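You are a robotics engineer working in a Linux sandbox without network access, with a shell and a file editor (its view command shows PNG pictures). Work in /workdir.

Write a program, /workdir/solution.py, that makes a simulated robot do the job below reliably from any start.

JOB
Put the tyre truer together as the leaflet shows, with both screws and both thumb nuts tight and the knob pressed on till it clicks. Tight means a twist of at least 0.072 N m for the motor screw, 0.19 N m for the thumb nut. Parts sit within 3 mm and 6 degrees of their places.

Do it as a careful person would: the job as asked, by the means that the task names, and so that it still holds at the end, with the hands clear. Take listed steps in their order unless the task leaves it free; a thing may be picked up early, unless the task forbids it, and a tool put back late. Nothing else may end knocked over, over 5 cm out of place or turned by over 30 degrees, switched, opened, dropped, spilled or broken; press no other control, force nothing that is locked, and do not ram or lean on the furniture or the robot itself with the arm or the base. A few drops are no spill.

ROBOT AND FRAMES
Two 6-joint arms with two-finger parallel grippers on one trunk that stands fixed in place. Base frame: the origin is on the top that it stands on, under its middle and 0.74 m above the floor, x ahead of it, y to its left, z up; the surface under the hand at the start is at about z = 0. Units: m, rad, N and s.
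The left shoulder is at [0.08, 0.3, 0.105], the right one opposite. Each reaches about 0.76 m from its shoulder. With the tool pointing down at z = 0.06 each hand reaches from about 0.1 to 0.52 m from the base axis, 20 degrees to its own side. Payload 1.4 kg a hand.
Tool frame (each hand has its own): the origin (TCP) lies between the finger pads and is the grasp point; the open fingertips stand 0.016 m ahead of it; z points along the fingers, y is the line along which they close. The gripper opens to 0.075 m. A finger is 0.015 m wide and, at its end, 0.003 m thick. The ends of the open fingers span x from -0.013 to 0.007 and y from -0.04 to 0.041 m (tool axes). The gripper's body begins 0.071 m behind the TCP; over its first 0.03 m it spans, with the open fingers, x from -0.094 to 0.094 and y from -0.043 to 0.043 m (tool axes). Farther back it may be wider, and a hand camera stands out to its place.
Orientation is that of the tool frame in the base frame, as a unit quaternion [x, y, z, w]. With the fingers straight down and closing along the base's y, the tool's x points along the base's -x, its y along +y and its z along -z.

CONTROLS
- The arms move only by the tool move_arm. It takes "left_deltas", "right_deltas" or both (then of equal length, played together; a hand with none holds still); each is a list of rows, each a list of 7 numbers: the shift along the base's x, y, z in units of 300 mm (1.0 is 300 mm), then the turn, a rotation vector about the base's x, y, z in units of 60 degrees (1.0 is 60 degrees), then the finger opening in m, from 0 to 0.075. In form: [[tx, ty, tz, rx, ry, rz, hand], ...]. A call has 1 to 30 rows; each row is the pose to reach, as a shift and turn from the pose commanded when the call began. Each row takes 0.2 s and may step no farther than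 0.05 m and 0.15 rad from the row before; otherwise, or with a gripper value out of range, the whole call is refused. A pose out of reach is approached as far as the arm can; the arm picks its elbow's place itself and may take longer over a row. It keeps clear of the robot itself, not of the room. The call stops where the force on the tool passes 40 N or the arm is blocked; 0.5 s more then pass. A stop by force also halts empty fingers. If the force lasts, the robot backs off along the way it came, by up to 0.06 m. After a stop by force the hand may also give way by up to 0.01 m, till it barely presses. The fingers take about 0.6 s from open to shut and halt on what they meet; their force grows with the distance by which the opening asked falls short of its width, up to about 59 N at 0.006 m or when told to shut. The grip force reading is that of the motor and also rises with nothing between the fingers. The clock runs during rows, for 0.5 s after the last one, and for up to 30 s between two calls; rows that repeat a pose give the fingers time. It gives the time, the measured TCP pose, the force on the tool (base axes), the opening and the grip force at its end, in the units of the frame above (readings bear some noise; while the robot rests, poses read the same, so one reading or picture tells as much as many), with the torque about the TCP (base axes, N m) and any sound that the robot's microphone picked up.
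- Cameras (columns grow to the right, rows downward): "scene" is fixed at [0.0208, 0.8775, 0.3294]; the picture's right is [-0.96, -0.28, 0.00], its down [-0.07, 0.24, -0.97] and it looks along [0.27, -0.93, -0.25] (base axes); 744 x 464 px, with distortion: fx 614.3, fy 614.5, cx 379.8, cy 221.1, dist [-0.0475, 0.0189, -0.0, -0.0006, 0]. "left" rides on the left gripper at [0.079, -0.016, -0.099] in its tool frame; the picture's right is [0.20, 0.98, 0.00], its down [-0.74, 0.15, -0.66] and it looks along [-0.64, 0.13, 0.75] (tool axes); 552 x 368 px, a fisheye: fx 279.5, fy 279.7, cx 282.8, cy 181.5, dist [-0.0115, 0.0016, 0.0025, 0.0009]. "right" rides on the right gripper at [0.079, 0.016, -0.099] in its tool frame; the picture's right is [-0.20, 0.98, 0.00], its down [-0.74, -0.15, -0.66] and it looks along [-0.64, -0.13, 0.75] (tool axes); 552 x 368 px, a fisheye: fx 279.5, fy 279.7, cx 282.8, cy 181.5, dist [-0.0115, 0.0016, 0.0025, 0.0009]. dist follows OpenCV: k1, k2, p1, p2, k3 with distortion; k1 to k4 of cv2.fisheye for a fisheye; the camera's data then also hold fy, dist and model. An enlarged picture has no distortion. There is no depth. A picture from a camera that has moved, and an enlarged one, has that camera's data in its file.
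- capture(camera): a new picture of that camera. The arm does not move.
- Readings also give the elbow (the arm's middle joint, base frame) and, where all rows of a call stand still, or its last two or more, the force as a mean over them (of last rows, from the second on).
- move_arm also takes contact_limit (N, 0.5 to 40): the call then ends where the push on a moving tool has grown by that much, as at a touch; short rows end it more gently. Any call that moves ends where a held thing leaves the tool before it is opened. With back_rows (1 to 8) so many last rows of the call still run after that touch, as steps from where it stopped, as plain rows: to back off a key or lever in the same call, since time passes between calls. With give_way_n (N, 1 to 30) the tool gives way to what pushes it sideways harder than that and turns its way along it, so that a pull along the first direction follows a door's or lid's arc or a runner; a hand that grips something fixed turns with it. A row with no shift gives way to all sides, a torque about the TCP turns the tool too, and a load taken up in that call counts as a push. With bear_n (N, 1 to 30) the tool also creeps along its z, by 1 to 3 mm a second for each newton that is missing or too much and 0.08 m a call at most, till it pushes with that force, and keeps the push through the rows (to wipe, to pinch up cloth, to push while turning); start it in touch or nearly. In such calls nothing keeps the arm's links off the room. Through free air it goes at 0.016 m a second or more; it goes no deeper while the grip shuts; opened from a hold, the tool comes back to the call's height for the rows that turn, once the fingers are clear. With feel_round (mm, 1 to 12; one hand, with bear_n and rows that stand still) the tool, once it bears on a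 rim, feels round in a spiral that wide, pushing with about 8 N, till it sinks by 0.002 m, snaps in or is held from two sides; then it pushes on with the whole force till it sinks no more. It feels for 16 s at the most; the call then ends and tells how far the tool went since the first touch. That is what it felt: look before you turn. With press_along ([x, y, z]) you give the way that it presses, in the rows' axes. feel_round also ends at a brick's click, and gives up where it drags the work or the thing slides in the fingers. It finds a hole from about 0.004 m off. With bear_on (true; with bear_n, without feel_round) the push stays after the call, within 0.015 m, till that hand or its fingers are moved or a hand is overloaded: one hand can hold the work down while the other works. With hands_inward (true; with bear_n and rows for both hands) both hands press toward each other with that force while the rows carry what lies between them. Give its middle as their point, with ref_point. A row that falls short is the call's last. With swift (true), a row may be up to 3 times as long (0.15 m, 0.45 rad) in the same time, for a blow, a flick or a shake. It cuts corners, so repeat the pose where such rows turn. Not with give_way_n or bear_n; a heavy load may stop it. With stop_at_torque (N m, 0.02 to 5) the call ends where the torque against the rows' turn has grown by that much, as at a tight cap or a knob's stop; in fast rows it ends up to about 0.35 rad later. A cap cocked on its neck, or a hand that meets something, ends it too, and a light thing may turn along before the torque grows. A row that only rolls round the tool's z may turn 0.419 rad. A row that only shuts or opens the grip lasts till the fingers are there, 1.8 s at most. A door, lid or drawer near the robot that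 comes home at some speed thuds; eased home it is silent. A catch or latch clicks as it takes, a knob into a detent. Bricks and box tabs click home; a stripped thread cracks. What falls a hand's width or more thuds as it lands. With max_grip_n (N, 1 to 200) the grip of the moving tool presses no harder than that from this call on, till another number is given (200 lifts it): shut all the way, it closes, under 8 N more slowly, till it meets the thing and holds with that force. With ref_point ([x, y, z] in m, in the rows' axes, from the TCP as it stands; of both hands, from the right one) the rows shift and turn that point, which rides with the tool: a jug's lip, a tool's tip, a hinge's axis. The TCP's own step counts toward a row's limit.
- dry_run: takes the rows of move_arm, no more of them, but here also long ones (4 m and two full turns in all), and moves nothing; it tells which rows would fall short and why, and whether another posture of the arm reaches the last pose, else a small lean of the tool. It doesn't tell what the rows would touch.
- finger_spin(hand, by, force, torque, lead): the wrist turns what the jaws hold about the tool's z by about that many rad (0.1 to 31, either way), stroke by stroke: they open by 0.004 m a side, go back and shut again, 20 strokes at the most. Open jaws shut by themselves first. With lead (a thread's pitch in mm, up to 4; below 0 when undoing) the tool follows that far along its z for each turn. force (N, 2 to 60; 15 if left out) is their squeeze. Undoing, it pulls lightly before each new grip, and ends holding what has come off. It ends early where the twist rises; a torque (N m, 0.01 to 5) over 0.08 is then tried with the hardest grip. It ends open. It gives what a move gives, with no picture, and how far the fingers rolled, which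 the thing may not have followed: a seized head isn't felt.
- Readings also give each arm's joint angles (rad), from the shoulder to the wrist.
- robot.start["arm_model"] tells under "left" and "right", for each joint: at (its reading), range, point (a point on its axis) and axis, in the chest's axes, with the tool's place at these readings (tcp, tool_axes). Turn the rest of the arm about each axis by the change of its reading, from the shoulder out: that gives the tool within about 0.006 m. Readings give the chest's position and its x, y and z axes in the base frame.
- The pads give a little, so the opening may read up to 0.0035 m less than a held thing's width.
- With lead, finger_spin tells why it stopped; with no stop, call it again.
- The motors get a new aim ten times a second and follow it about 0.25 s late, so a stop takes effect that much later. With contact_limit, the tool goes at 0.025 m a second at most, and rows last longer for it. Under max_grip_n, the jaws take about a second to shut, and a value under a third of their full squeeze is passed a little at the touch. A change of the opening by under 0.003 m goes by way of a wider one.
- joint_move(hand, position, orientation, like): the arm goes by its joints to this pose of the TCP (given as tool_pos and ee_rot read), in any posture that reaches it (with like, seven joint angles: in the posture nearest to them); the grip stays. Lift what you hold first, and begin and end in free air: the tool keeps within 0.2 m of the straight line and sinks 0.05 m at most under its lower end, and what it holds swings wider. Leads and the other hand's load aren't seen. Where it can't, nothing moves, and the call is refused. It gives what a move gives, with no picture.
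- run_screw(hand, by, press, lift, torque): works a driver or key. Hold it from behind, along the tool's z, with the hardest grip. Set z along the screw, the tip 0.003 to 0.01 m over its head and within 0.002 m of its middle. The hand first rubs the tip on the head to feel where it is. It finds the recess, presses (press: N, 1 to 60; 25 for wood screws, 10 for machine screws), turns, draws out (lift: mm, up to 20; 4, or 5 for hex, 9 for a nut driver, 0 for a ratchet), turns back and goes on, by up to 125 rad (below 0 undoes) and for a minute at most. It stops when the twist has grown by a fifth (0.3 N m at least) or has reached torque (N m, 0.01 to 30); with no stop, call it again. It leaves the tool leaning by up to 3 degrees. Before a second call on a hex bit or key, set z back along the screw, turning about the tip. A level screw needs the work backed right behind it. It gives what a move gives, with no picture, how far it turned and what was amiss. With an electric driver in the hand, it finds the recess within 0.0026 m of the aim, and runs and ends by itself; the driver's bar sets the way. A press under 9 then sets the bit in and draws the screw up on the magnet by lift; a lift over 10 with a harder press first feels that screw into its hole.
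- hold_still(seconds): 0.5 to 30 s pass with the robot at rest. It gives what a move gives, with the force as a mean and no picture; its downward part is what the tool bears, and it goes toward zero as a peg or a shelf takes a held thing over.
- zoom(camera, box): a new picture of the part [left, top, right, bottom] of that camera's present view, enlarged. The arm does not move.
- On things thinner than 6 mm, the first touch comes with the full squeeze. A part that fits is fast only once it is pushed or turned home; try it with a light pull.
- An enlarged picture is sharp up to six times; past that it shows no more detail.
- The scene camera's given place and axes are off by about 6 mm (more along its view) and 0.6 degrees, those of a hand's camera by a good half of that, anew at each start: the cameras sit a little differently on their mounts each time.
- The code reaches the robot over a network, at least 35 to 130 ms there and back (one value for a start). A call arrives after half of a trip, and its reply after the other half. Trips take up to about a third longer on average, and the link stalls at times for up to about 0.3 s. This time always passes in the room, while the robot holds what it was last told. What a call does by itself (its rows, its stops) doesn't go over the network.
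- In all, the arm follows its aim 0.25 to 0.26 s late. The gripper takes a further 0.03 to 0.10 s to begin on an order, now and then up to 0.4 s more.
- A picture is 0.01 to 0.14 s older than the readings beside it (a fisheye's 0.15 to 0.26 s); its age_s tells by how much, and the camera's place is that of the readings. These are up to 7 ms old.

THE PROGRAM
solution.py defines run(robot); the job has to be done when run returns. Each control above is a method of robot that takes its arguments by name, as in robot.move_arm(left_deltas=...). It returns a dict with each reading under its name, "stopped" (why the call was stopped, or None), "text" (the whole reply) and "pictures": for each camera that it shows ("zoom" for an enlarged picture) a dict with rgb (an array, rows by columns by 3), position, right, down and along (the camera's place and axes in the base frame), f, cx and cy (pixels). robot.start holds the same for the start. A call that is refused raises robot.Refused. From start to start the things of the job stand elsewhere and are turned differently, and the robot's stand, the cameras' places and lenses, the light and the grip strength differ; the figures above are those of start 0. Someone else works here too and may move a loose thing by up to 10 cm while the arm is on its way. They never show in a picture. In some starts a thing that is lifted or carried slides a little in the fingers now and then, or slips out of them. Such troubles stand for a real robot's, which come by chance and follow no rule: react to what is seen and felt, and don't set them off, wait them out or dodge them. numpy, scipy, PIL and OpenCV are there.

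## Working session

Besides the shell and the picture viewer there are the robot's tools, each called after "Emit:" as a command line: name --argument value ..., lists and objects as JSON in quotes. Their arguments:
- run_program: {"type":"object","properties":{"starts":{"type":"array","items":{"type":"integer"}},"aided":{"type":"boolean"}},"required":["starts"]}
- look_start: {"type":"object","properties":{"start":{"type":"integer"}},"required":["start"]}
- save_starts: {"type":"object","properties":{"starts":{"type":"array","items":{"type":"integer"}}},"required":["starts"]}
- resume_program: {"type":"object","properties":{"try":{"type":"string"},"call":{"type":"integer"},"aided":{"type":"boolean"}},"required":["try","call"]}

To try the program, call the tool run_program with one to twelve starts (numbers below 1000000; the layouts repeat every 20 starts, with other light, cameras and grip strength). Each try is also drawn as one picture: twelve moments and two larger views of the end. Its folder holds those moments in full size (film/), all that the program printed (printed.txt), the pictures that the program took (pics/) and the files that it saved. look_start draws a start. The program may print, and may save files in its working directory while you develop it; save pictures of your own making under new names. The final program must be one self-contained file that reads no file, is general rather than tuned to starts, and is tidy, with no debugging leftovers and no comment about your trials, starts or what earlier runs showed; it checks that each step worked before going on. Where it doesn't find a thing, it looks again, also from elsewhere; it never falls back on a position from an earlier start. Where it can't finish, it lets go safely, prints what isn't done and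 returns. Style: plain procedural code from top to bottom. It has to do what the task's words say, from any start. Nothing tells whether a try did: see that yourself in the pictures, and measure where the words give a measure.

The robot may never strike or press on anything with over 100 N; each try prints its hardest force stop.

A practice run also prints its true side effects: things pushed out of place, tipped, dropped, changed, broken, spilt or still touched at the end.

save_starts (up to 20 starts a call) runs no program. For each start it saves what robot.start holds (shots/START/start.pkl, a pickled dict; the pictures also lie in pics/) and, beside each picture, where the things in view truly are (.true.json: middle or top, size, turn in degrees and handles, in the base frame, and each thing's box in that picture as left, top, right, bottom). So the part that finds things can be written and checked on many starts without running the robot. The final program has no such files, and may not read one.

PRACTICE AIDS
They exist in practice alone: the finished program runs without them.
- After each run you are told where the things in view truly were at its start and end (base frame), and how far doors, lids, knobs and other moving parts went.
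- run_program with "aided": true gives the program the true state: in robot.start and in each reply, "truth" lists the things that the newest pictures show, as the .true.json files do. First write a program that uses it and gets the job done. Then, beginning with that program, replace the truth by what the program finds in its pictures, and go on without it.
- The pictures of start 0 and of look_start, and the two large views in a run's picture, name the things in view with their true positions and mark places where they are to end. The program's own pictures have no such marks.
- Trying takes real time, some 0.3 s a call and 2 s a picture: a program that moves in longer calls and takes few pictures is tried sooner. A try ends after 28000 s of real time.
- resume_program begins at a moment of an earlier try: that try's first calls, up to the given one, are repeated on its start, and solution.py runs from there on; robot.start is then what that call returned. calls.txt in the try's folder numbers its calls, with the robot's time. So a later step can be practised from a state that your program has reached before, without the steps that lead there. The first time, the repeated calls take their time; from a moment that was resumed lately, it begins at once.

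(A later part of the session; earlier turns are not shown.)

```bash
cd /workdir; cat mod/e_find.py mod/f_plan.py
```

```text
# ---------------------------------------------------------------- finding the parts

# Log of red over green, of blue over green and of brightness, each against the mat's; then their spreads.
LOOKS = {'mat': (0.02, 0.01, -0.05, 0.09, 0.05, 0.45), 'wood': (0.69, -0.05, 0.05, 0.055, 0.05, 0.4),
         'metal': (0.48, 0.19, 0.15, 0.08, 0.07, 0.45), 'dark': (0.44, 0.21, -0.95, 0.14, 0.08, 0.4),
         'brass': (0.6, -0.27, -0.05, 0.07, 0.08, 0.6), 'yellow': (0.65, -0.65, 0.25, 0.08, 0.15, 0.4),
         'orange': (0.88, -0.29, -0.1, 0.06, 0.07, 0.4), 'red': (1.55, 0.1, -0.9, 0.25, 0.12, 0.7)}
SHADES = [*LOOKS, 'other', 'covered']
ALIKE = [{'metal', 'dark'}, {'brass', 'yellow'}, {'brass', 'metal'}]
BODY = [box(-94, 9, -62, 62, -108, -55), box(-94, -25, -50, 50, -170, -108)]


def credit(expected, seen):
    """What a pixel says for a spot of a part; 'mat' stands for the ground round it."""
    if seen in ('mat', 'wood'):
        return 1.0 if expected == 'mat' else -1.0
    return 0.0 if seen == 'covered' else 1.0 if seen == expected else 0.3 if {seen, expected} in ALIKE else -0.3


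CREDIT = np.array([[credit(expected, seen) for seen in SHADES] for expected in SHADES], np.float32)


def own_hand(pic):
    """Where the picture shows its own gripper."""
    img = np.zeros(pic['rgb'].shape[:2], np.uint8)
    paint(img, pic, pic['fingers'] + BODY, tool_of(pic), 1, 0.003)
    return img > 0


def shades(pic):
    """Each pixel's place in SHADES."""
    if 'shades' not in pic:
        f, covered = np.log(cv2.GaussianBlur(pic['rgb'].astype(np.float32), (0, 0), 0.6) + 6), own_hand(pic)
        green = (mat_mask(pic) > 0) & ~covered
        if green.sum() > 3000 or 'green' not in arms[pic['hand']]:
            arms[pic['hand']]['green'] = np.median(f[green | ~green.any()][::7], 0)
        f -= arms[pic['hand']]['green']
        channels, least = (f[..., 0] - f[..., 1], f[..., 2] - f[..., 1], f[..., 1]), np.full(covered.shape, 14, np.float32)
        pic['shades'] = np.full(covered.shape, SHADES.index('other'), np.uint8)
        for i, look in enumerate(LOOKS.values()):
            d = sum(((c - mean) / spread) ** 2 for c, mean, spread in zip(channels, look[:3], look[3:]))
            pic['shades'][d < least], least = i, np.minimum(d, least)
        covered[[0, -1]] = covered[:, [0, -1]] = True
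        pic['shades'][covered] = SHADES.index('covered')
    return pic['shades']


def board_centre(pics):
    """The crossing of the grid about which the board's outline holds the most mat."""
    corner, size = np.array([-0.1, -0.85]), (90, 170)
    votes = sum(top_view(p, ((mat_mask(p) - 0.3) * ~own_hand(p)).astype(np.float32), p['T'], corner, size, 0.01) for p in pics)
    spots = corner + 0.01 * np.stack(np.indices(size), -1)
    centres = mat['origin'] + GRID * np.array([(i, j) for i in range(3, 12) for j in range(-6, 7)])
    return max(centres, key=lambda c: np.clip(votes, -0.5, 1)[(np.abs(spots - c) < BOARD - 0.005).all(-1)].sum())


def off_board(P):
    return (np.abs(P[..., :2] - world['board'][:2, 3]) - BOARD).max(-1)


def ground(P):
    return MAT_Z if world['board'] is None else np.where(off_board(P) < 0, MAT_Z, 0.0)


def assembly():
    return MODEL['bed'] + [solid for kind, at in world['fitted'] for solid in moved(MODEL[kind], at)]


def model_of(kind):
    return assembly() if kind == 'bed' else MODEL[kind]


def scene(without=None):
    """Everything that is known to stand about, as models with their poses."""
    m = mat['errors'][-3:]
    fixed = [(FEET, pose(rz(m[2]), [m[0], m[1], 0])), (FIXTURES, world['board']), (assembly(), world['bed'])]
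    loose = [(MODEL[part['kind']], part['pose']) for part in world['loose'] if part is not without]
    return [(model, O) for model, O in fixed + loose if O is not None]


def standing(model, R):
    """The model turned by R, with its middle over the origin and its lowest point at z = 0."""
    P = span(model) @ R.T
    return pose(R, -np.r_[(P.min(0) + P.max(0))[:2] / 2, P[:, 2].min()])


def template(model, rest):
    """Spots on the top of a resting model and round it, the look of each, and their spacing."""
    P = apply(rest, span(model))
    cell = np.sqrt(np.prod(np.ptp(P[:, :2], axis=0)) / 110)
    half = (P[:, :2].max(0) / cell).astype(int) + 4
    spots = (np.stack(np.indices(2 * half + 1), -1) - half).reshape(-1, 2) * cell
    eye = np.array([0, 0, 3.0])
    D = np.c_[spots, np.zeros(len(spots))] - eye
    depth = np.array([entry(s, apply(inv(rest), eye), D @ rest[:3, :3], -0.3 * MM) for s in model])
    hit = np.isfinite(depth.min(0))
    top = eye + D[hit] * depth.min(0)[hit, None]
    looks = [model[i]['look'] for i in depth.argmin(0)[hit]]
    apart = norm(spots[:, None] - top[:, :2])
    ring = np.nonzero(np.abs(apart.min(1) - 1.5 * MM - 1.5 * cell) < 0.5 * cell)[0]
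    P = np.vstack([top, np.c_[spots[ring], top[apart[ring].argmin(1), 2]]])
    return P, np.array([SHADES.index(look if look in LOOKS else 'other') for look in looks + ['mat'] * len(ring)]), cell


def view_weight(pic, P):
    """How well the picture shows these places from above."""
    v = pic['T'][:3, 3] - P
    steep = v[..., 2] / norm(v)
    shown = inside(pic, project(pic, apply(inv(pic['T']), P)), 0) & (steep > 0.45)
    return shown * steep ** 3 * np.minimum(pic['f'] / norm(v) / 1200, 2)


def agreement(views, P, table, R, places):
    """Mean credit of the spots P, turned by R, at each of many places."""
    total, seen = np.zeros(len(places)), np.full(len(places), 0.05 * len(P))
    for pic, shade in views:
        w = view_weight(pic, places)
        k = np.nonzero(w)[0]
        if len(k):
            C = inv(pic['T']).astype(np.float32)
            Q = apply(C, places[k]).astype(np.float32)[:, None] + (P @ (C[:3, :3] @ R).T).astype(np.float32)
            scale = np.float32(pic['f']) / np.maximum(Q[..., 2], np.float32(MM))
            u, v = [np.clip(Q[..., i] * scale + np.float32(c + 0.5), 0, shade.shape[1 - i] - 1).astype(np.int32)
                    for i, c in enumerate((pic['cx'], pic['cy']))]
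            found = shade[v, u]
            total[k] += w[k] * table[np.arange(len(P)), found].sum(1)
            shown = (found != SHADES.index('covered')).mean(1)
            seen[k] += w[k] * len(P) * np.sqrt(shown)
    return total / seen


def uncovered(pics, others):
    """The pictures' shades, without the things that are known already."""
    views = [(pic, shades(pic).copy()) for pic in pics]
    for pic, shade in views:
        for model, O in others:
            paint(shade, pic, model, O, SHADES.index('covered'), 0.002)
    return views


def lattice(low, high, step):
    return np.stack(np.meshgrid(*[np.arange(a, b + 1e-9, step) for a, b in zip(low, high)]), -1).reshape(-1, 2)


def guesses(model, rest, views, low, high, count):
    """The likeliest poses of a model that rests in this way within an area."""
    P, looks, cell = template(model, rest)
    table, step = CREDIT[looks], max(cell, 0.002)
    is_round = all(s['kind'] == 'hole' or (s['kind'] == 'rod' and s['axis'] == 2) for s in model) and abs(rest[2, 2]) > 0.9
    places = lattice(low, high, step)
    places = np.c_[places, ground(places)]
    middle = P[norm(P[:, :2]).argmin()][None]
    places = places[agreement(views, middle, np.where(CREDIT[:1] > 0, -1, CREDIT[:1] < 0), np.eye(3), places) > 0.2]
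    yaws = np.zeros(1) if is_round else np.arange(30) * np.pi / 15
    if not len(places):
        return []
    score, found = np.array([agreement(views, P[::2], table[::2], rz(yaw), places) for yaw in yaws]), []
    while len(found) < count and score.max() > 0.05:
        i, k = np.unravel_index(score.argmax(), score.shape)
        score[np.ix_(np.cos(yaws - yaws[i]) > 0.5, norm(places - places[k]) < 4 * step)] = -1
        near = lattice(places[k, :2] - step, places[k, :2] + step, step / 3)
        near, turns = np.c_[near, ground(near)], yaws[i] + (yaws[:1] if is_round else np.linspace(-0.15, 0.15, 7))
        fine = np.array([agreement(views, P, table, rz(yaw), near) for yaw in turns])
        i, k = np.unravel_index(fine.argmax(), fine.shape)
        found.append((fine.max(), pose(rz(turns[i]), near[k]) @ rest))
    return found


def shell(model, gap=0.003):
    """Points all over a model's surface."""
    P = []
    for solid in [s for s in model if s['kind'] in ('box', 'rod')]:
        C = corners(solid)
        if solid['kind'] == 'box':
            steps = [np.linspace(a, b, int((b - a) / gap) + 2) for a, b in zip(solid['lo'], solid['hi'])]
            Q = np.stack(np.meshgrid(*steps), -1).reshape(-1, 3)
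            P.append(Q[distance(solid, Q) > -1e-6])
        else:
            P += [C[:16] + u * (C[16:] - C[:16]) for u in np.linspace(0, 1, int(np.ptp(solid['a']) / gap) + 2)]
            P += [(end + end.mean(0)) / 2 for end in (C[:16], C[16:])]
    return np.vstack(P)


def grounded(model, O):
    """The pose moved up or down until the model touches the ground."""
    P = apply(O, shell(model))
    return shifted(O, UP * (ground(P) - P[:, 2]).max())


def obstacles(others):
    """The solids of these things, and the bounds of each in the outer axes."""
    solids = [(solid, inv(O), apply(O, corners(solid))) for model, O in others for solid in model if len(corners(solid))]
    return [s[:2] for s in solids], np.array([s[2].min(0) for s in solids]), np.array([s[2].max(0) for s in solids])


def room(P, near, most=0.02):
    """The least distance from the points to the obstacles, where that is under most."""
    solids, low, high = near
    apart = np.maximum(low - P.max(0), P.min(0) - high).max(1)
    for i in np.argsort(apart):
        if apart[i] < most:
            most = min(most, distance(solids[i][0], apply(solids[i][1], P)).min())
    return most


def lies_flat(kind, O, others):
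    """Whether nothing can be holding the part aslant: no board's edge and no other thing."""
    P = apply(O, shell(model_of(kind)))
    edge = off_board(P)
    return kind != 'spindle' and (edge.max() < -0.002 or edge.min() > 0.002) and room(P, obstacles(others)) > 0.003


def best_views(pics, p, count):
    """Copies of the pictures that show a place best."""
    def worth(pic):
        u, v = np.clip(project(pic, apply(inv(pic['T']), p)), 0, np.array(pic['rgb'].shape[1::-1]) - 1).astype(int)
        return view_weight(pic, p) * (shades(pic)[v, u] != SHADES.index('covered'))
    return [dict(pic) for pic in sorted(pics, key=worth)[::-1][:count] if worth(pic) > 0]


def untwisted(kind, O, like):
    """A round part's pose, turned about its own axis to lie nearest to another."""
    if kind not in ROUND:
        return O
    axis = O[:3, :3] @ ROUND[kind][1]
    return swung(O, apply(O, ROUND[kind][0]), axis * (offset(like, O)[3:] @ axis))


def refit(kind, pics, O, others, either_way=True):
    """A lying part's pose from its edges, and the share of them that fit."""
    model = model_of(kind)
    gap = np.ptp(span(model), axis=0).max() / 40
    reaches, spread = np.geomspace(1.5 + 2.5 * gap / MM, 0.5, 15 if gap > MM else 6), [0.004, 0.004, 0, 0, 0, 0.15]
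    if gap < MM:
        O = search_edges(pics, model, [shifted(O, [*d, 0]) for d in lattice([-0.004] * 2, [0.004] * 2, 0.0004)], others, gap, 0.3)
        reaches, spread[5] = reaches[2:], spread[5] * (abs(O[2, 2]) < 0.7)
    starts = [O, swung(O, apply(O, span(model).mean(0)), UP * np.pi)][:1 + (kind == 'clamp' and either_way)]
    if not lies_flat(kind, O, others):
        spread, middle = [0.004, 0.004, 0.002, 0.1, 0.1, spread[5]], apply(O, span(model).mean(0))
        leans = np.arange(0, 0.75 if gap < MM else 0.3, 0.14) if abs(off_board(middle)) < 20 * gap and tilt(O) < 0.03 else [0]
        starts = [grounded(model, swung(T, middle, [0, -a, 0])) if a else T for T in starts for a in leans]
    found, share = max((fit_edges(pics, model, T, spread, reaches, others, gap) for T in starts), key=lambda fit: fit[1])
    return untwisted(kind, found, O), share


def find(kind, pics, low, high, others, rests=(np.eye(3),)):
    """The pose of a part within an area, and how sure that is."""
    model, views, best = model_of(kind), uncovered(pics, others), (None, 0.0)
    found = sorted([g for R in rests for g in guesses(model, standing(model, R), views, low, high, 3)], key=lambda g: -g[0])
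    for score, O in [g for g in found[:4] if g[0] > found[0][0] - 0.15]:
        O, share = refit(kind, best_views(pics, apply(O, span(model).mean(0)), 4), O, others)
        if room(apply(O, shell(model)), obstacles(others)) > -0.003:
            best = max(best, (O, (score + share) / 2), key=lambda b: b[1])
            DBG.append((kind, score, share))  # dev
    return best
DBG = []  # dev


# ---------------------------------------------------------------- choosing grasps

LEANS = (0, 0.15, -0.15, 0.3, -0.3, 0.45, 0.6)
ALL_ROUND = np.arange(24) * np.pi / 12
ALONG, ACROSS = (0, np.pi), (np.pi / 2, -np.pi / 2)


def pinch(at, yaw, lean, depth, aside=0.0):
    """Tool pose in a part's axes at which the fingertips reach depth past the point at (all in mm)."""
    return hand_pose(np.array(at) * MM, yaw, lean, yaw) @ pose(p=np.array([-aside, 0, depth - 15.5]) * MM)


def grasp(width, at, depth, yaws, leans, cost=0.0):
    """Tool poses that the part's symmetry makes one and the same grasp."""
    return dict(width=width * MM, cost=cost, poses=[pinch(at, yaw, lean, depth) for yaw in yaws for lean in leans])


GRASPS = {
    'knob': [grasp(22, (0, 0, 11), 5, ALL_ROUND, [lean]) for lean in LEANS],
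    'motor': [grasp(53.3, (-14.65, -29, 26), 5.6, [yaw], [lean]) for yaw in ACROSS for lean in LEANS]
    + [grasp(28, (-12, -29, 26), 5, [yaw], [lean], 0.5) for yaw in ALONG for lean in LEANS],
    'screw': [grasp(9, (0, 0, 12.3), 3.3, ALL_ROUND, [lean]) for lean in LEANS],
    'spindle': [grasp(6.4, (0, 0, 15.8), -5, ACROSS, LEANS)]
    + [grasp(31.6, (0, 0, 15.8), 4, ALONG, [lean], 1.0) for lean in LEANS],
    'clamp': [grasp(25, (x, 0, 15.4), 3, [yaw], [lean], abs(x) / 60) for x in (0, -12, 12) for yaw in ALONG for lean in LEANS],
    'nut': [grasp(24.6, (0, 0, 10), 4, ALL_ROUND, [lean]) for lean in LEANS],
    'block': [grasp(18.8, (x, 0, 35.5), 3, [yaw], [lean], abs(x) / 60) for x in (0, -15, 15) for yaw in ALONG for lean in LEANS],
}
# Heights over a part's seat (mm) at which it meets its pins and at which it is let go, and how far the jaws open then.
FIT = {'knob': (9.8, 0, 10), 'motor': (11, 0, 10), 'screw': (10.8, 5.7, 5), 'spindle': (8.6, 0, 8), 'clamp': (26.2, 4.2, 6),
       'nut': (7, 5.7, 12), 'block': (11, 5, 3)}


def finger_points(stations, gap):
    """Points on the outside of the finger on the side of +y, closed."""
    z, *sizes = np.array(FINGER[::-1]).T
    P = []
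    for level in stations:
        x0, x1, thick = [np.interp(level, z, size) for size in sizes]
        P += [(x, y, level) for x in np.linspace(x0, x1, int((x1 - x0) / gap) + 2)
              for y in (0, thick * np.interp(x, (x0, x0 + 0.5 * (x1 - x0)), (0.6, 1)))]
    return np.array(P) * MM


FINGER_POINTS = [finger_points(np.linspace(16.5, -9, 11), 2.5), finger_points(np.linspace(-14, -50, 8), 6)]
# The gripper's body, the wrist, and the camera on its stalk.
BODY_POINTS = [shell([box(-94, 9, -45, 45, -101, -55)], 0.012), shell([rod(2, (-44, 0), -250, -101, 48)], 0.03),
               shell([box(9, 98, -36, 36, -135, -82)], 0.015)]


def hand_points(opening):
    return [np.vstack([(P + [0, opening / 2, 0]) * [1, s, 1] for s in (-1, 1)]) for P in FINGER_POINTS] + BODY_POINTS


def clearance(clouds, T, near, most=0.008):
    """The least distance to the obstacles and the least height over the ground of points that ride on the tool."""
    height = np.inf
    for P in [apply(T, cloud) for cloud in clouds]:
        most, height = room(P, near, most), min(height, (P[:, 2] - ground(P)).min())
    return most, height


def effort(hand, T, opening, lift, near):
    """How awkward it is to work at the pose T and up to lift over it; inf where that can't be done."""
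    free = spare(hand, T)
    free = min(free, spare(hand, shifted(T, UP * lift))) if free > 0.05 else free
    if free < 0.05:
        return np.inf
    clouds = hand_points(opening)
    clear, height = clearance(clouds, T, near)
    if clear < 0.7 * MM or height < MM:
        return np.inf
    clear = min(clear, clearance(clouds[:2], shifted(T, UP * 0.012), near)[0], clearance(clouds[1:], T, near)[1])
    return (3 * (1 - clear / 0.008) ** 2 + max(0, 1 - free / 0.2) ** 2 + 2 * np.arccos(min(-T[2, 2], 1)) ** 2
            + (norm(T[:2, 3] - shoulder(hand)[:2]) / 0.52) ** 6)


def options(kind, O, slack, lift, near, among=None):
    """For each hand and grasp that can hold the part at O: the least effort, its tool pose in the part's axes, the opening."""
    found = {}
    for hand, i in among or [(hand, i) for hand in SIDE for i in range(len(GRASPS[kind]))]:
        entry = GRASPS[kind][i]
        for extra, cost in slack:
            opening = min(entry['width'] + extra, OPEN)
            best = min([(effort(hand, O @ G, opening, lift, near) + cost + entry['cost'], G, opening) for G in entry['poses']],
                       key=lambda option: option[0])
            if best[0] < found.get((hand, i), [np.inf])[0]:
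                found[hand, i] = best
            if best[0] < 1.5:
                break
    return found


TO_TAKE = ((0.016, 0), (0.011, 0.3), (0.007, 1.0))


def free_spots(kind, near):
    """A few places on the mat, well apart, with room for the part whichever way it is turned."""
    radius, centre = norm(apply(standing(MODEL[kind], np.eye(3)), span(MODEL[kind]))[:, :2]).max(), world['board'][:2, 3]
    edge = BOARD - radius - 0.008
    places = [(room(np.array([[*p, MAT_Z + 0.003]]), near, radius + 0.035) - radius, p)
              for p in lattice(centre - edge, centre + edge, 0.0125)]
    places = sorted([(abs(p[0] - 0.27) + 0.3 * abs(p[1]) - 6 * clear, *p) for clear, p in places if clear > 0.008])
    chosen = []
    for _, x, y in places:
        if len(chosen) < 5 and all(np.hypot(x - p[0], y - p[1]) > 0.09 for p in chosen):
            chosen.append(np.array([x, y, MAT_Z]))
    return chosen


def plan(part, seat):
    """The next carry toward a seat: the hand, its grasp, how it takes the part, how it lets go, and where if not there."""
    kind, near = part['kind'], obstacles(scene(part))
    mouth, release, slack = np.array(FIT[kind]) * MM
    takes = options(kind, part['pose'], TO_TAKE, 0.025, near)
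    puts = options(kind, shifted(seat, UP * release), [(slack, 0)], mouth - release + 0.012, near)
    best, least = None, np.inf
    for key in takes.keys() & puts.keys():
        if takes[key][0] + 2 * puts[key][0] < least:
            best, least = (*key, takes[key], puts[key], None), takes[key][0] + 2 * puts[key][0]
    if not takes or not puts:
        return None
    detour = 5 if kind == 'screw' else 1.5
    floor = min(t[0] for t in takes.values()) + 2 * min(p[0] for p in puts.values()) + detour
    takes, puts = [dict(sorted(found.items(), key=lambda item: item[1][0])[:8]) for found in (takes, puts)]
    yaws = (0,) if kind in ('knob', 'screw', 'nut') else ALL_ROUND[::2]
    for spot in free_spots(kind, near) if least > floor + 0.5 else ():
        for S in [pose(rz(yaw), spot) @ standing(MODEL[kind], np.eye(3)) for yaw in yaws]:
            again = options(kind, S, TO_TAKE[:1], 0.025, near, puts)
            downs = options(kind, S, TO_TAKE[1:2], 0.025, near, takes) if again else {}
            for key in downs:
                cost = detour + takes[key][0] + downs[key][0] + min(again[k][0] + 2 * puts[k][0] for k in again)
                if cost < least:
                    best, least = (*key, takes[key], downs[key], S), cost
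        if least < floor + 1.5:
            break
    return best


# Turning by strokes: the height on the seated part down to which the fingers reach, how far aside on the pads its axis
# lies, the opening and the lift for going back (all in mm), and the leans to choose from.
STROKE = {'screw': (11, 2, 13.5, 9, (0.1, 0.18, 0.26)), 'nut': (5, -3, 40, 0, (0, 0.1, 0.2, 0.3, 0.4))}


def plan_strokes(kind, seat, near):
    """The hand, the tool's pose in the seat's axes at the start of a clockwise stroke, and the stroke's angle."""
    level, aside, opening, lift, leans = STROKE[kind]
    shut, wide, step, best = hand_points(GRASPS[kind][0]['width']), hand_points(opening * MM), np.pi / 24, (0, None)
    for hand in SIDE:
        for lean in leans:
            G = pinch((0, 0, 0), 0, lean, 1, aside)
            G = shifted(G, UP * (level * MM - apply(G, shut[0])[:, 2].min()))
            poses = [shifted(seat @ pose(rz(-i * step)) @ G, UP * 0.002) for i in range(48)]
            passes = [min(spare(hand, T), spare(hand, shifted(T, UP * (lift + FIT[kind][1]) * MM))) > 0.06
                      and min(clearance(shut, T, near)[0], clearance(wide, shifted(T, UP * lift * MM), near)[0]) > 0.5 * MM
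                      for T in poses] * 2
            ends = [ok and clearance(wide, T, near)[0] > 0 for ok, T in zip(passes, poses)] * 2
            for first, n in [(first, n) for first in range(48) for n in range(4, 27)]:
                if n * (1 - 0.6 * lean) > best[0] and ends[first] and ends[first + n] and all(passes[first:first + n]):
                    best = n * (1 - 0.6 * lean), (hand, pose(rz(-first * step)) @ G, n * step)
    return best[1]
```

```bash
cd /workdir; cat mod/g_move.py; sed -n 1,230p mod/h_work.py
```

```text
# ---------------------------------------------------------------- getting about

def raised(hand, T, z):
    """T lifted to the height z and tipped outward as little as the arm needs."""
    p = np.r_[T[:2, 3], z]
    axis = -rz(bearing(hand, p))[:, 1]
    tries = (pose(turn(lean * axis) @ T[:3, :3], p) for lean in np.arange(0, 1.2, 0.03))
    best = (-np.inf, T)
    for lifted in tries:
        best = max(best, (spare(hand, lifted), lifted), key=lambda b: b[0])
        if best[0] > 0.03:
            break
    if best[0] < -0.03:
        raise Trouble('a pose is out of reach')
    return best[1]


def column(hand, T, z):
    """Poses straight up from T to the height z."""
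    n = int(max(z - T[2, 3], 0) / 0.015 + 0.9)
    return [T] + [raised(hand, T, T[2, 3] + (z - T[2, 3]) * (i + 1) / n) for i in range(n)]


def bulk(hand, jaws):
    """Points on the hand and on what it holds, in the tool's axes."""
    load = arms[hand]['load']
    if load:
        return hand_points(load['width']) + [apply(load['held'], shell(MODEL[load['part']['kind']]))]
    return hand_points(jaws)


def surroundings(hand):
    load = arms[hand]['load']
    return obstacles(scene(load['part'] if load else None))


def travel(hand, B, jaws=None, least=0.0):
    """Go up as far as the things on the way ask for, across by the joints, and down to the true pose B."""
    arm, A = arms[hand], tool_pose(hand)
    clouds, near = bulk(hand, max(arm['jaws'], jaws or 0)), surroundings(hand)
    if norm((A - B)[:2, 3]) > 0.04:
        least = max(least, 0.06 + max(T[2, 3] - apply(T, np.vstack(clouds))[:, 2].min() for T in (A, B)))
    for z in [*np.arange(max(min(A[2, 3], B[2, 3]), least), 0.18, 0.015), 0.18]:
        rise, fall = column(hand, A, z), column(hand, B, z)[::-1]
        a, b = read_angles(hand) if len(rise) == 1 else angles_for(hand, rise[-1]), angles_for(hand, fall[0])
        n = int(max(np.abs(b - a).max() / 0.1, norm(offset(rise[-1], fall[0])[:3]) / 0.035)) + 1
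        across = [true_pose(hand, c)[0] for c in np.linspace(a, b, n + 1)[1:-1]]
        across = [T if T[2, 3] > z else raised(hand, T, z) for T in across]
        if all(min(clearance(clouds, T, near, 0.015)) > 0.014 for T in [rise[-1], *across, fall[0]]):
            break
    arm['lead'] = np.zeros(6)
    first = [command(hand, T) for T in rise[1:]]
    if jaws is not None and first and not arm['load']:
        done, first = glide(hand, first), []
    done = glide(hand, first + [command(hand, T) for T in across + fall + fall[-1:]], jaws)
    say('  travel', hand, 'z', round(z, 3), 'to', B[:3, 3] * 1e3, 't', link['reply']['t'])  # dev
    check_load(hand)
    if not done:
        raise Trouble('the arm was stopped on its way')


def check_load(hand):
    """Make sure that the fingers still hold what they took."""
    load = arms[hand]['load']
    if load and not -0.004 < reading(hand, 'finger_gap') - load['width'] < 0.003:
        say('GAP', reading(hand, 'finger_gap'), tool_pose(hand)[:3, 3] * 1e3)  # dev
        arms[hand]['load'] = None
        raise Trouble(f"the {load['part']['kind']} slipped out of the fingers")


def leaning(hand, x, y, z, yaw):
    """The most upright pose at a place, mirrored for the right hand and kept over the board."""
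    y = min(y, 0.46 if world['board'] is None else 0.41 + world['board'][1, 3] * SIDE[hand])
    return raised(hand, hand_pose([x, y * SIDE[hand], z], yaw * SIDE[hand]), z)


def park(hand):
    if not arms[hand]['parked']:
        travel(hand, leaning(hand, 0.25, 0.42, 0.17, 0.5))
        arms[hand]['parked'] = True


def use(hand):
    park('left' if hand == 'right' else 'right')


def hover_over(hand, T, jaws=None):
    """Travel to the lowest pose over T that is well clear of everything, and choose the side to come in from."""
    use(hand)
    clouds, near = bulk(hand, jaws), surroundings(hand)
    lift = next(h for h in np.arange(0.012, 0.2, 0.004) if h > 0.07 or min(clearance(clouds, shifted(T, UP * h), near, 0.01)) > 0.009)
    aside = 0.004 * rz(bearing(hand, T[:3, 3]))[:, 1]
    arms[hand]['side'] = max((1, -1), key=lambda s: clearance(clouds, shifted(T, s * aside + UP * 0.012), near)[0])
    above = raised(hand, T, T[2, 3] + lift)
    travel(hand, above, jaws)
    return above


def come_down(hand, T, lift):
    """Come down to a true pose, always from the same side, so that the joints' play is taken up alike each time."""
    goal, now, s = command(hand, T), arms[hand]['aim'], arms[hand]['side']
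    top, sidestep = shifted(goal, UP * lift), s * np.r_[0.005 * rz(bearing(hand, T[:3, 3]))[:, 1], 0, 0, 0.03]
    up = [shifted(now, UP * (top[2, 3] - now[2, 3]))] * 2 if now[2, 3] < top[2, 3] else [pose(top[:3, :3], np.r_[top[:2, 3], now[2, 3]])]
    heights = [*np.arange(lift, 0.011, -0.004), *np.arange(min(lift, 0.01), 0.0005, -0.002), 0, 0]
    stops = up + [nudge(top, sidestep * u) for u in (1, 1, 0.5)] + [shifted(goal, UP * z) for z in heights]
    done = glide(hand, stops, step=0.02)
    check_load(hand)
    return done


def correct(hand, T, gain):
    """Learn from how far the tool has come to rest from T."""
    arm, error = arms[hand], offset(T, tool_pose(hand))
    limit = np.repeat([0.009, 0.05], 3)
    arm['lead'] = np.clip(arm['lead'] + gain * error, -limit, limit)
    return error


def line_up(hand, T, lift=0.008):
    come_down(hand, T, lift)
    fix(hand)
    error = correct(hand, T, 0.85)
    say('    line up', error * 1e3)  # dev
    return error


# ---------------------------------------------------------------- looking for things

COUNT = {'motor': 1, 'block': 1, 'spindle': 1, 'clamp': 1, 'knob': 1, 'nut': 2, 'screw': 2}
# Where the left hand looks from (x, y, yaw); the right hand's are mirrored.
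VIEWS = [(0.33, 0.24, -0.5), (0.44, 0.26, -0.1), (0.37, 0.35, 1.25), (0.36, 0.49, 1.3), (0.25, 0.4, 1.35), (0.28, 0.26, -1.38),
         (0.24, 0.24, -1.8), (0.24, 0.12, -1.63), (0.22, 0.02, -2.45), (0.34, 0.02, -1.7), (0.42, 0.08, -0.61)]
SURE = 0.56


def tour(hand, views, z, measure_tips=False):
    """Wide pictures from a row of places."""
    pics, tips = [], []
    for i, (x, y, yaw) in enumerate(views):
        try:
            travel(hand, leaning(hand, x, y, z, yaw), OPEN, z - 0.02)
        except Trouble:
            continue
        pics.append(fix(hand))
        keep(pics[-1], f'{hand}{i}')  # dev
        if measure_tips and i % 3 == 0:
            tips.append(fingertip_offset(hand)[0])
    if tips:
        arms[hand]['mount'] = shifted(arms[hand]['mount'], -np.median(tips, 0))
        say('tips', np.array(tips) * 1e3)  # dev
        solve_errors()
    park(hand)
    if sum(pic['fixed'] for pic in pics) < 3:
        raise Trouble('the mat was not found')
    return [pic for pic in pics if pic['fixed']]


def first_look():
    """Measure both arms on the mat's grid, and the board's place on it."""
    world.update(board=None, bed=None, fitted=[], loose=[], started=None)
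    for hand in SIDE:
        glide(hand, [command(hand, T) for T in column(hand, tool_pose(hand), 0.16)])
    left = tour('left', VIEWS, 0.17, True)
    world['board'] = pose(p=[*board_centre(left), MAT_Z])
    right = tour('right', VIEWS, 0.17, True)
    slip = np.r_[board_centre(left) - board_centre(right), 0]
    say('slip', slip)  # dev
    for pic in right:
        pic['T'] = shifted(pic['T'], slip)
    for taken in mat['fixes']:
        taken['camera'] = shifted(taken['camera'], slip * (taken['hand'] == 'right'))
    for _ in range(3):
        solve_errors()
    return left + right


def work_area():
    x, y = world['board'][:2, 3]
    return np.array([0.06, max(y - 0.45, -0.6)]), np.array([x + 0.17, min(y + 0.45, 0.6)])


def spot_things(pics, rests=(np.eye(3),)):
    """Add to the world what the pictures show of the things that are not known yet; True once all are."""
    if world['bed'] is None:
        O, sure = find('bed', pics, *work_area(), scene())
        say('found bed', round(sure, 2), O is not None and O[:3, 3] * 1e3)  # dev
        if sure < SURE:
            return False
        world['bed'] = O
    for kind in COUNT:
        while missing(kind):
            O, sure = find(kind, pics, *work_area(), scene(), rests)
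            say('found', kind, round(sure, 2), O is not None and (O[:3, 3] * 1e3, round(np.degrees(heading(O))), round(np.degrees(tilt(O)))))  # dev
            if sure < SURE:
                break
            world['loose'].append(dict(kind=kind, pose=O))
    return not any(map(missing, COUNT))


def missing(kind):
    return COUNT[kind] - sum(part['kind'] == kind for part in world['loose']) - sum(k == kind for k, _ in world['fitted'])


def search_all(pics):
    """Find the bed and every part, looking again from other places as long as any is missing."""
    for shift in ((0.02, 0.04, 0.2), (-0.03, -0.03, -0.2)):
        if pics and spot_things(pics):
            return
        for hand in SIDE:
            use(hand)
            pics = pics[-22:] + tour(hand, np.array(VIEWS) + shift, 0.15)
    spot_things(pics)


def middle_of(kind, O):
    """The middle of a part at a pose, and its radius."""
    P = span(MODEL[kind])
    middle = (P.min(0) + P.max(0)) / 2
    return apply(O, middle), norm(P - middle).max()


def close_up(hand, kind, O):
    """A wide picture and an enlarged one of where a part is expected."""
    middle, radius = middle_of(kind, O)
    return [fix(hand), look_at(hand, middle, 1.1 * radius + 0.012)]


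def follow_bed(pics, others, reach=3):
    """Bring the bed's pose up to date."""
    O, share = fit_edges(pics, assembly(), world['bed'], [0.003, 0.003, 0, 0, 0, 0.03], np.geomspace(reach, 0.4, 6), others, 1.5 * MM)
    if share < 0.5:
        say('bed share', share)  # dev
        O, share = fit_edges(pics, assembly(), world['bed'], [0.01, 0.01, 0, 0, 0, 0.1], np.geomspace(12, 0.4, 18), others, 2.5 * MM)
    if share < 0.4:
        raise Trouble('the bed is not where it was')
    say('      bed', offset(O, world['bed'])[[0, 1, 5]] * 1e3, round(share, 2))  # dev
    world['bed'] = O


# ---------------------------------------------------------------- taking and putting

def look_again(hand, part, either_way=False):
    """Bring a lying part's pose up to date; False if it is turned otherwise than it was."""
    kind, old = part['kind'], part['pose']
    pics = close_up(hand, kind, old)
    O, share = refit(kind, pics[1:], old, scene(part), either_way)
    say('    look', kind, offset(O, old) * 1e3, round(share, 2), pics[0]['fixed'])  # dev
    keep(pics[1], 'look', (MODEL[kind], O))  # dev
    if share < 0.45:
        raise Trouble(f'the {kind} is not where it was')
    part['pose'] = O
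    return norm(offset(O, old)[3:]) < 0.2


def look_in_hand(pic, load):
    """Bring a held part's pose in the tool's axes up to date."""
    kind = load['part']['kind']
    own = dict(pic, T=arms[pic['hand']]['mount'])
    load['held'], share = fit_edges([own], MODEL[kind], load['held'], [0.002, 0.001, 0.0005, 0.02, 0.05, 0.02],
                                    (2.5, 1.8, 1.3, 1, 0.7, 0.5, 0.4), gap=middle_of(kind, load['held'])[1] / 25, anchor=load['anchor'],
                                    others=[(assembly(), inv(tool_of(pic)) @ world['bed'])])
    say('      in hand', offset(load['held'], load['anchor']) * 1e3, round(share, 2))  # dev
    keep(pic, 'hand', (MODEL[kind], tool_of(pic) @ load['held']))  # dev
    return share


def take(hand, part, width, G, opening):
    """Grip a lying part with the tool at G in its axes; False if it lies otherwise than planned for."""
    kind = part['kind']
    hover_over(hand, part['pose'] @ G, opening)
    if not look_again(hand, part, True):
        return False
    top = apply(part['pose'], span(MODEL[kind]))[:, 2].max()
    lift = np.clip(top + 0.003 - apply(part['pose'] @ G, [0, 0, 0.0155])[2], 0.008, 0.016)
    line_up(hand, shifted(part['pose'] @ G, UP * (lift + 0.003)))
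    for attempt in range(5):
        come_down(hand, part['pose'] @ G, lift)
        if not look_again(hand, part):
            return False
        error = correct(hand, part['pose'] @ G, 0.7)
        say('    at grasp', error * 1e3)  # dev
        if norm(error[:2]) < 0.0011 + 0.0004 * attempt and abs(error[2]) < 0.0014 + 0.0003 * attempt:
            break
    else:
        raise Trouble(f'the fingers did not get round the {kind}')
    gap = set_jaws(hand, 0, 5, max_grip_n=200)
    say('  gripped', kind, gap * 1e3, reading(hand, 'finger_force'))  # dev
    pics = close_up(hand, kind, part['pose'])
    held = nudge(np.eye(4), offset(inv(tool_pose(hand)) @ part['pose'] @ G, np.eye(4)) * [1, 0, 1, 0, 1, 0]) @ inv(G)
    load = arms[hand]['load'] = dict(part=part, width=width, held=held, anchor=held)
    check_load(hand)
    look_in_hand(pics[1], load)
    load['anchor'] = load['held']
    return True


def let_go(hand, slack):
    arm = arms[hand]
    load, arm['load'] = arm['load'], None
    load['part']['pose'] = tool_pose(hand) @ load['held']
    set_jaws(hand, load['width'] + slack)


def set_down(hand, S):
    """Put the held part on the mat at the pose S."""
    load = arms[hand]['load']
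    kind = load['part']['kind']
    hover_over(hand, S @ inv(load['held']))
    look_in_hand(close_up(hand, kind, tool_pose(hand) @ load['held'])[1], load)
    T = S @ inv(load['held'])
    line_up(hand, shifted(T, UP * 0.007))
    for press in (0.002, 0.004, 0.007):
        come_down(hand, shifted(T, -UP * press), 0.01)
        fix(hand)
        say('    set down', offset(T, tool_pose(hand)) * 1e3, reading(hand, 'force'))  # dev
        if tool_pose(hand)[2, 3] < T[2, 3] + 0.0007:
            break
    let_go(hand, 0.011)
    load['part']['pose'] = grounded(MODEL[kind], pose(S[:3, :3], load['part']['pose'][:3, 3]))


def study(hand, load):
    """Measure the bed and the held part afresh; the part's pose and the enlarged picture."""
    kind = load['part']['kind']
    pics = close_up(hand, kind, tool_pose(hand) @ load['held'])
    look_in_hand(pics[1], load)
    follow_bed(pics, [(MODEL[kind], tool_pose(hand) @ load['held'])])
    return tool_pose(hand) @ load['held'], pics[1]


def clicked():
    return 'snap' in link['heard'] or 'click' in link['heard']


def put_in(hand, at):
    """Bring the held part on to its pins, or into its hole, and push it down to where it is let go."""
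    arm = arms[hand]
    load, kind = arm['load'], arm['load']['part']['kind']
    mouth, release, slack = np.array(FIT[kind]) * MM
    dip = min(0.006, mouth - release + 0.002)

    def tool_at(height):
        return shifted(world['bed'] @ at, UP * height) @ inv(load['held'])

    above = hover_over(hand, tool_at(mouth))
    link['heard'] = ''
    study(hand, load)
    if above[2, 3] > tool_at(mouth + 0.02)[2, 3]:
        line_up(hand, raised(hand, tool_at(mouth), above[2, 3] - 0.008))
    for _ in range(2):
        line_up(hand, tool_at(mouth + 0.005))
    study(hand, load)
    for attempt in range(24):
        seek = 0.0004 * np.sqrt(max(attempt - 3, 0)) * rz(2.4 * attempt)[:, 0]
```

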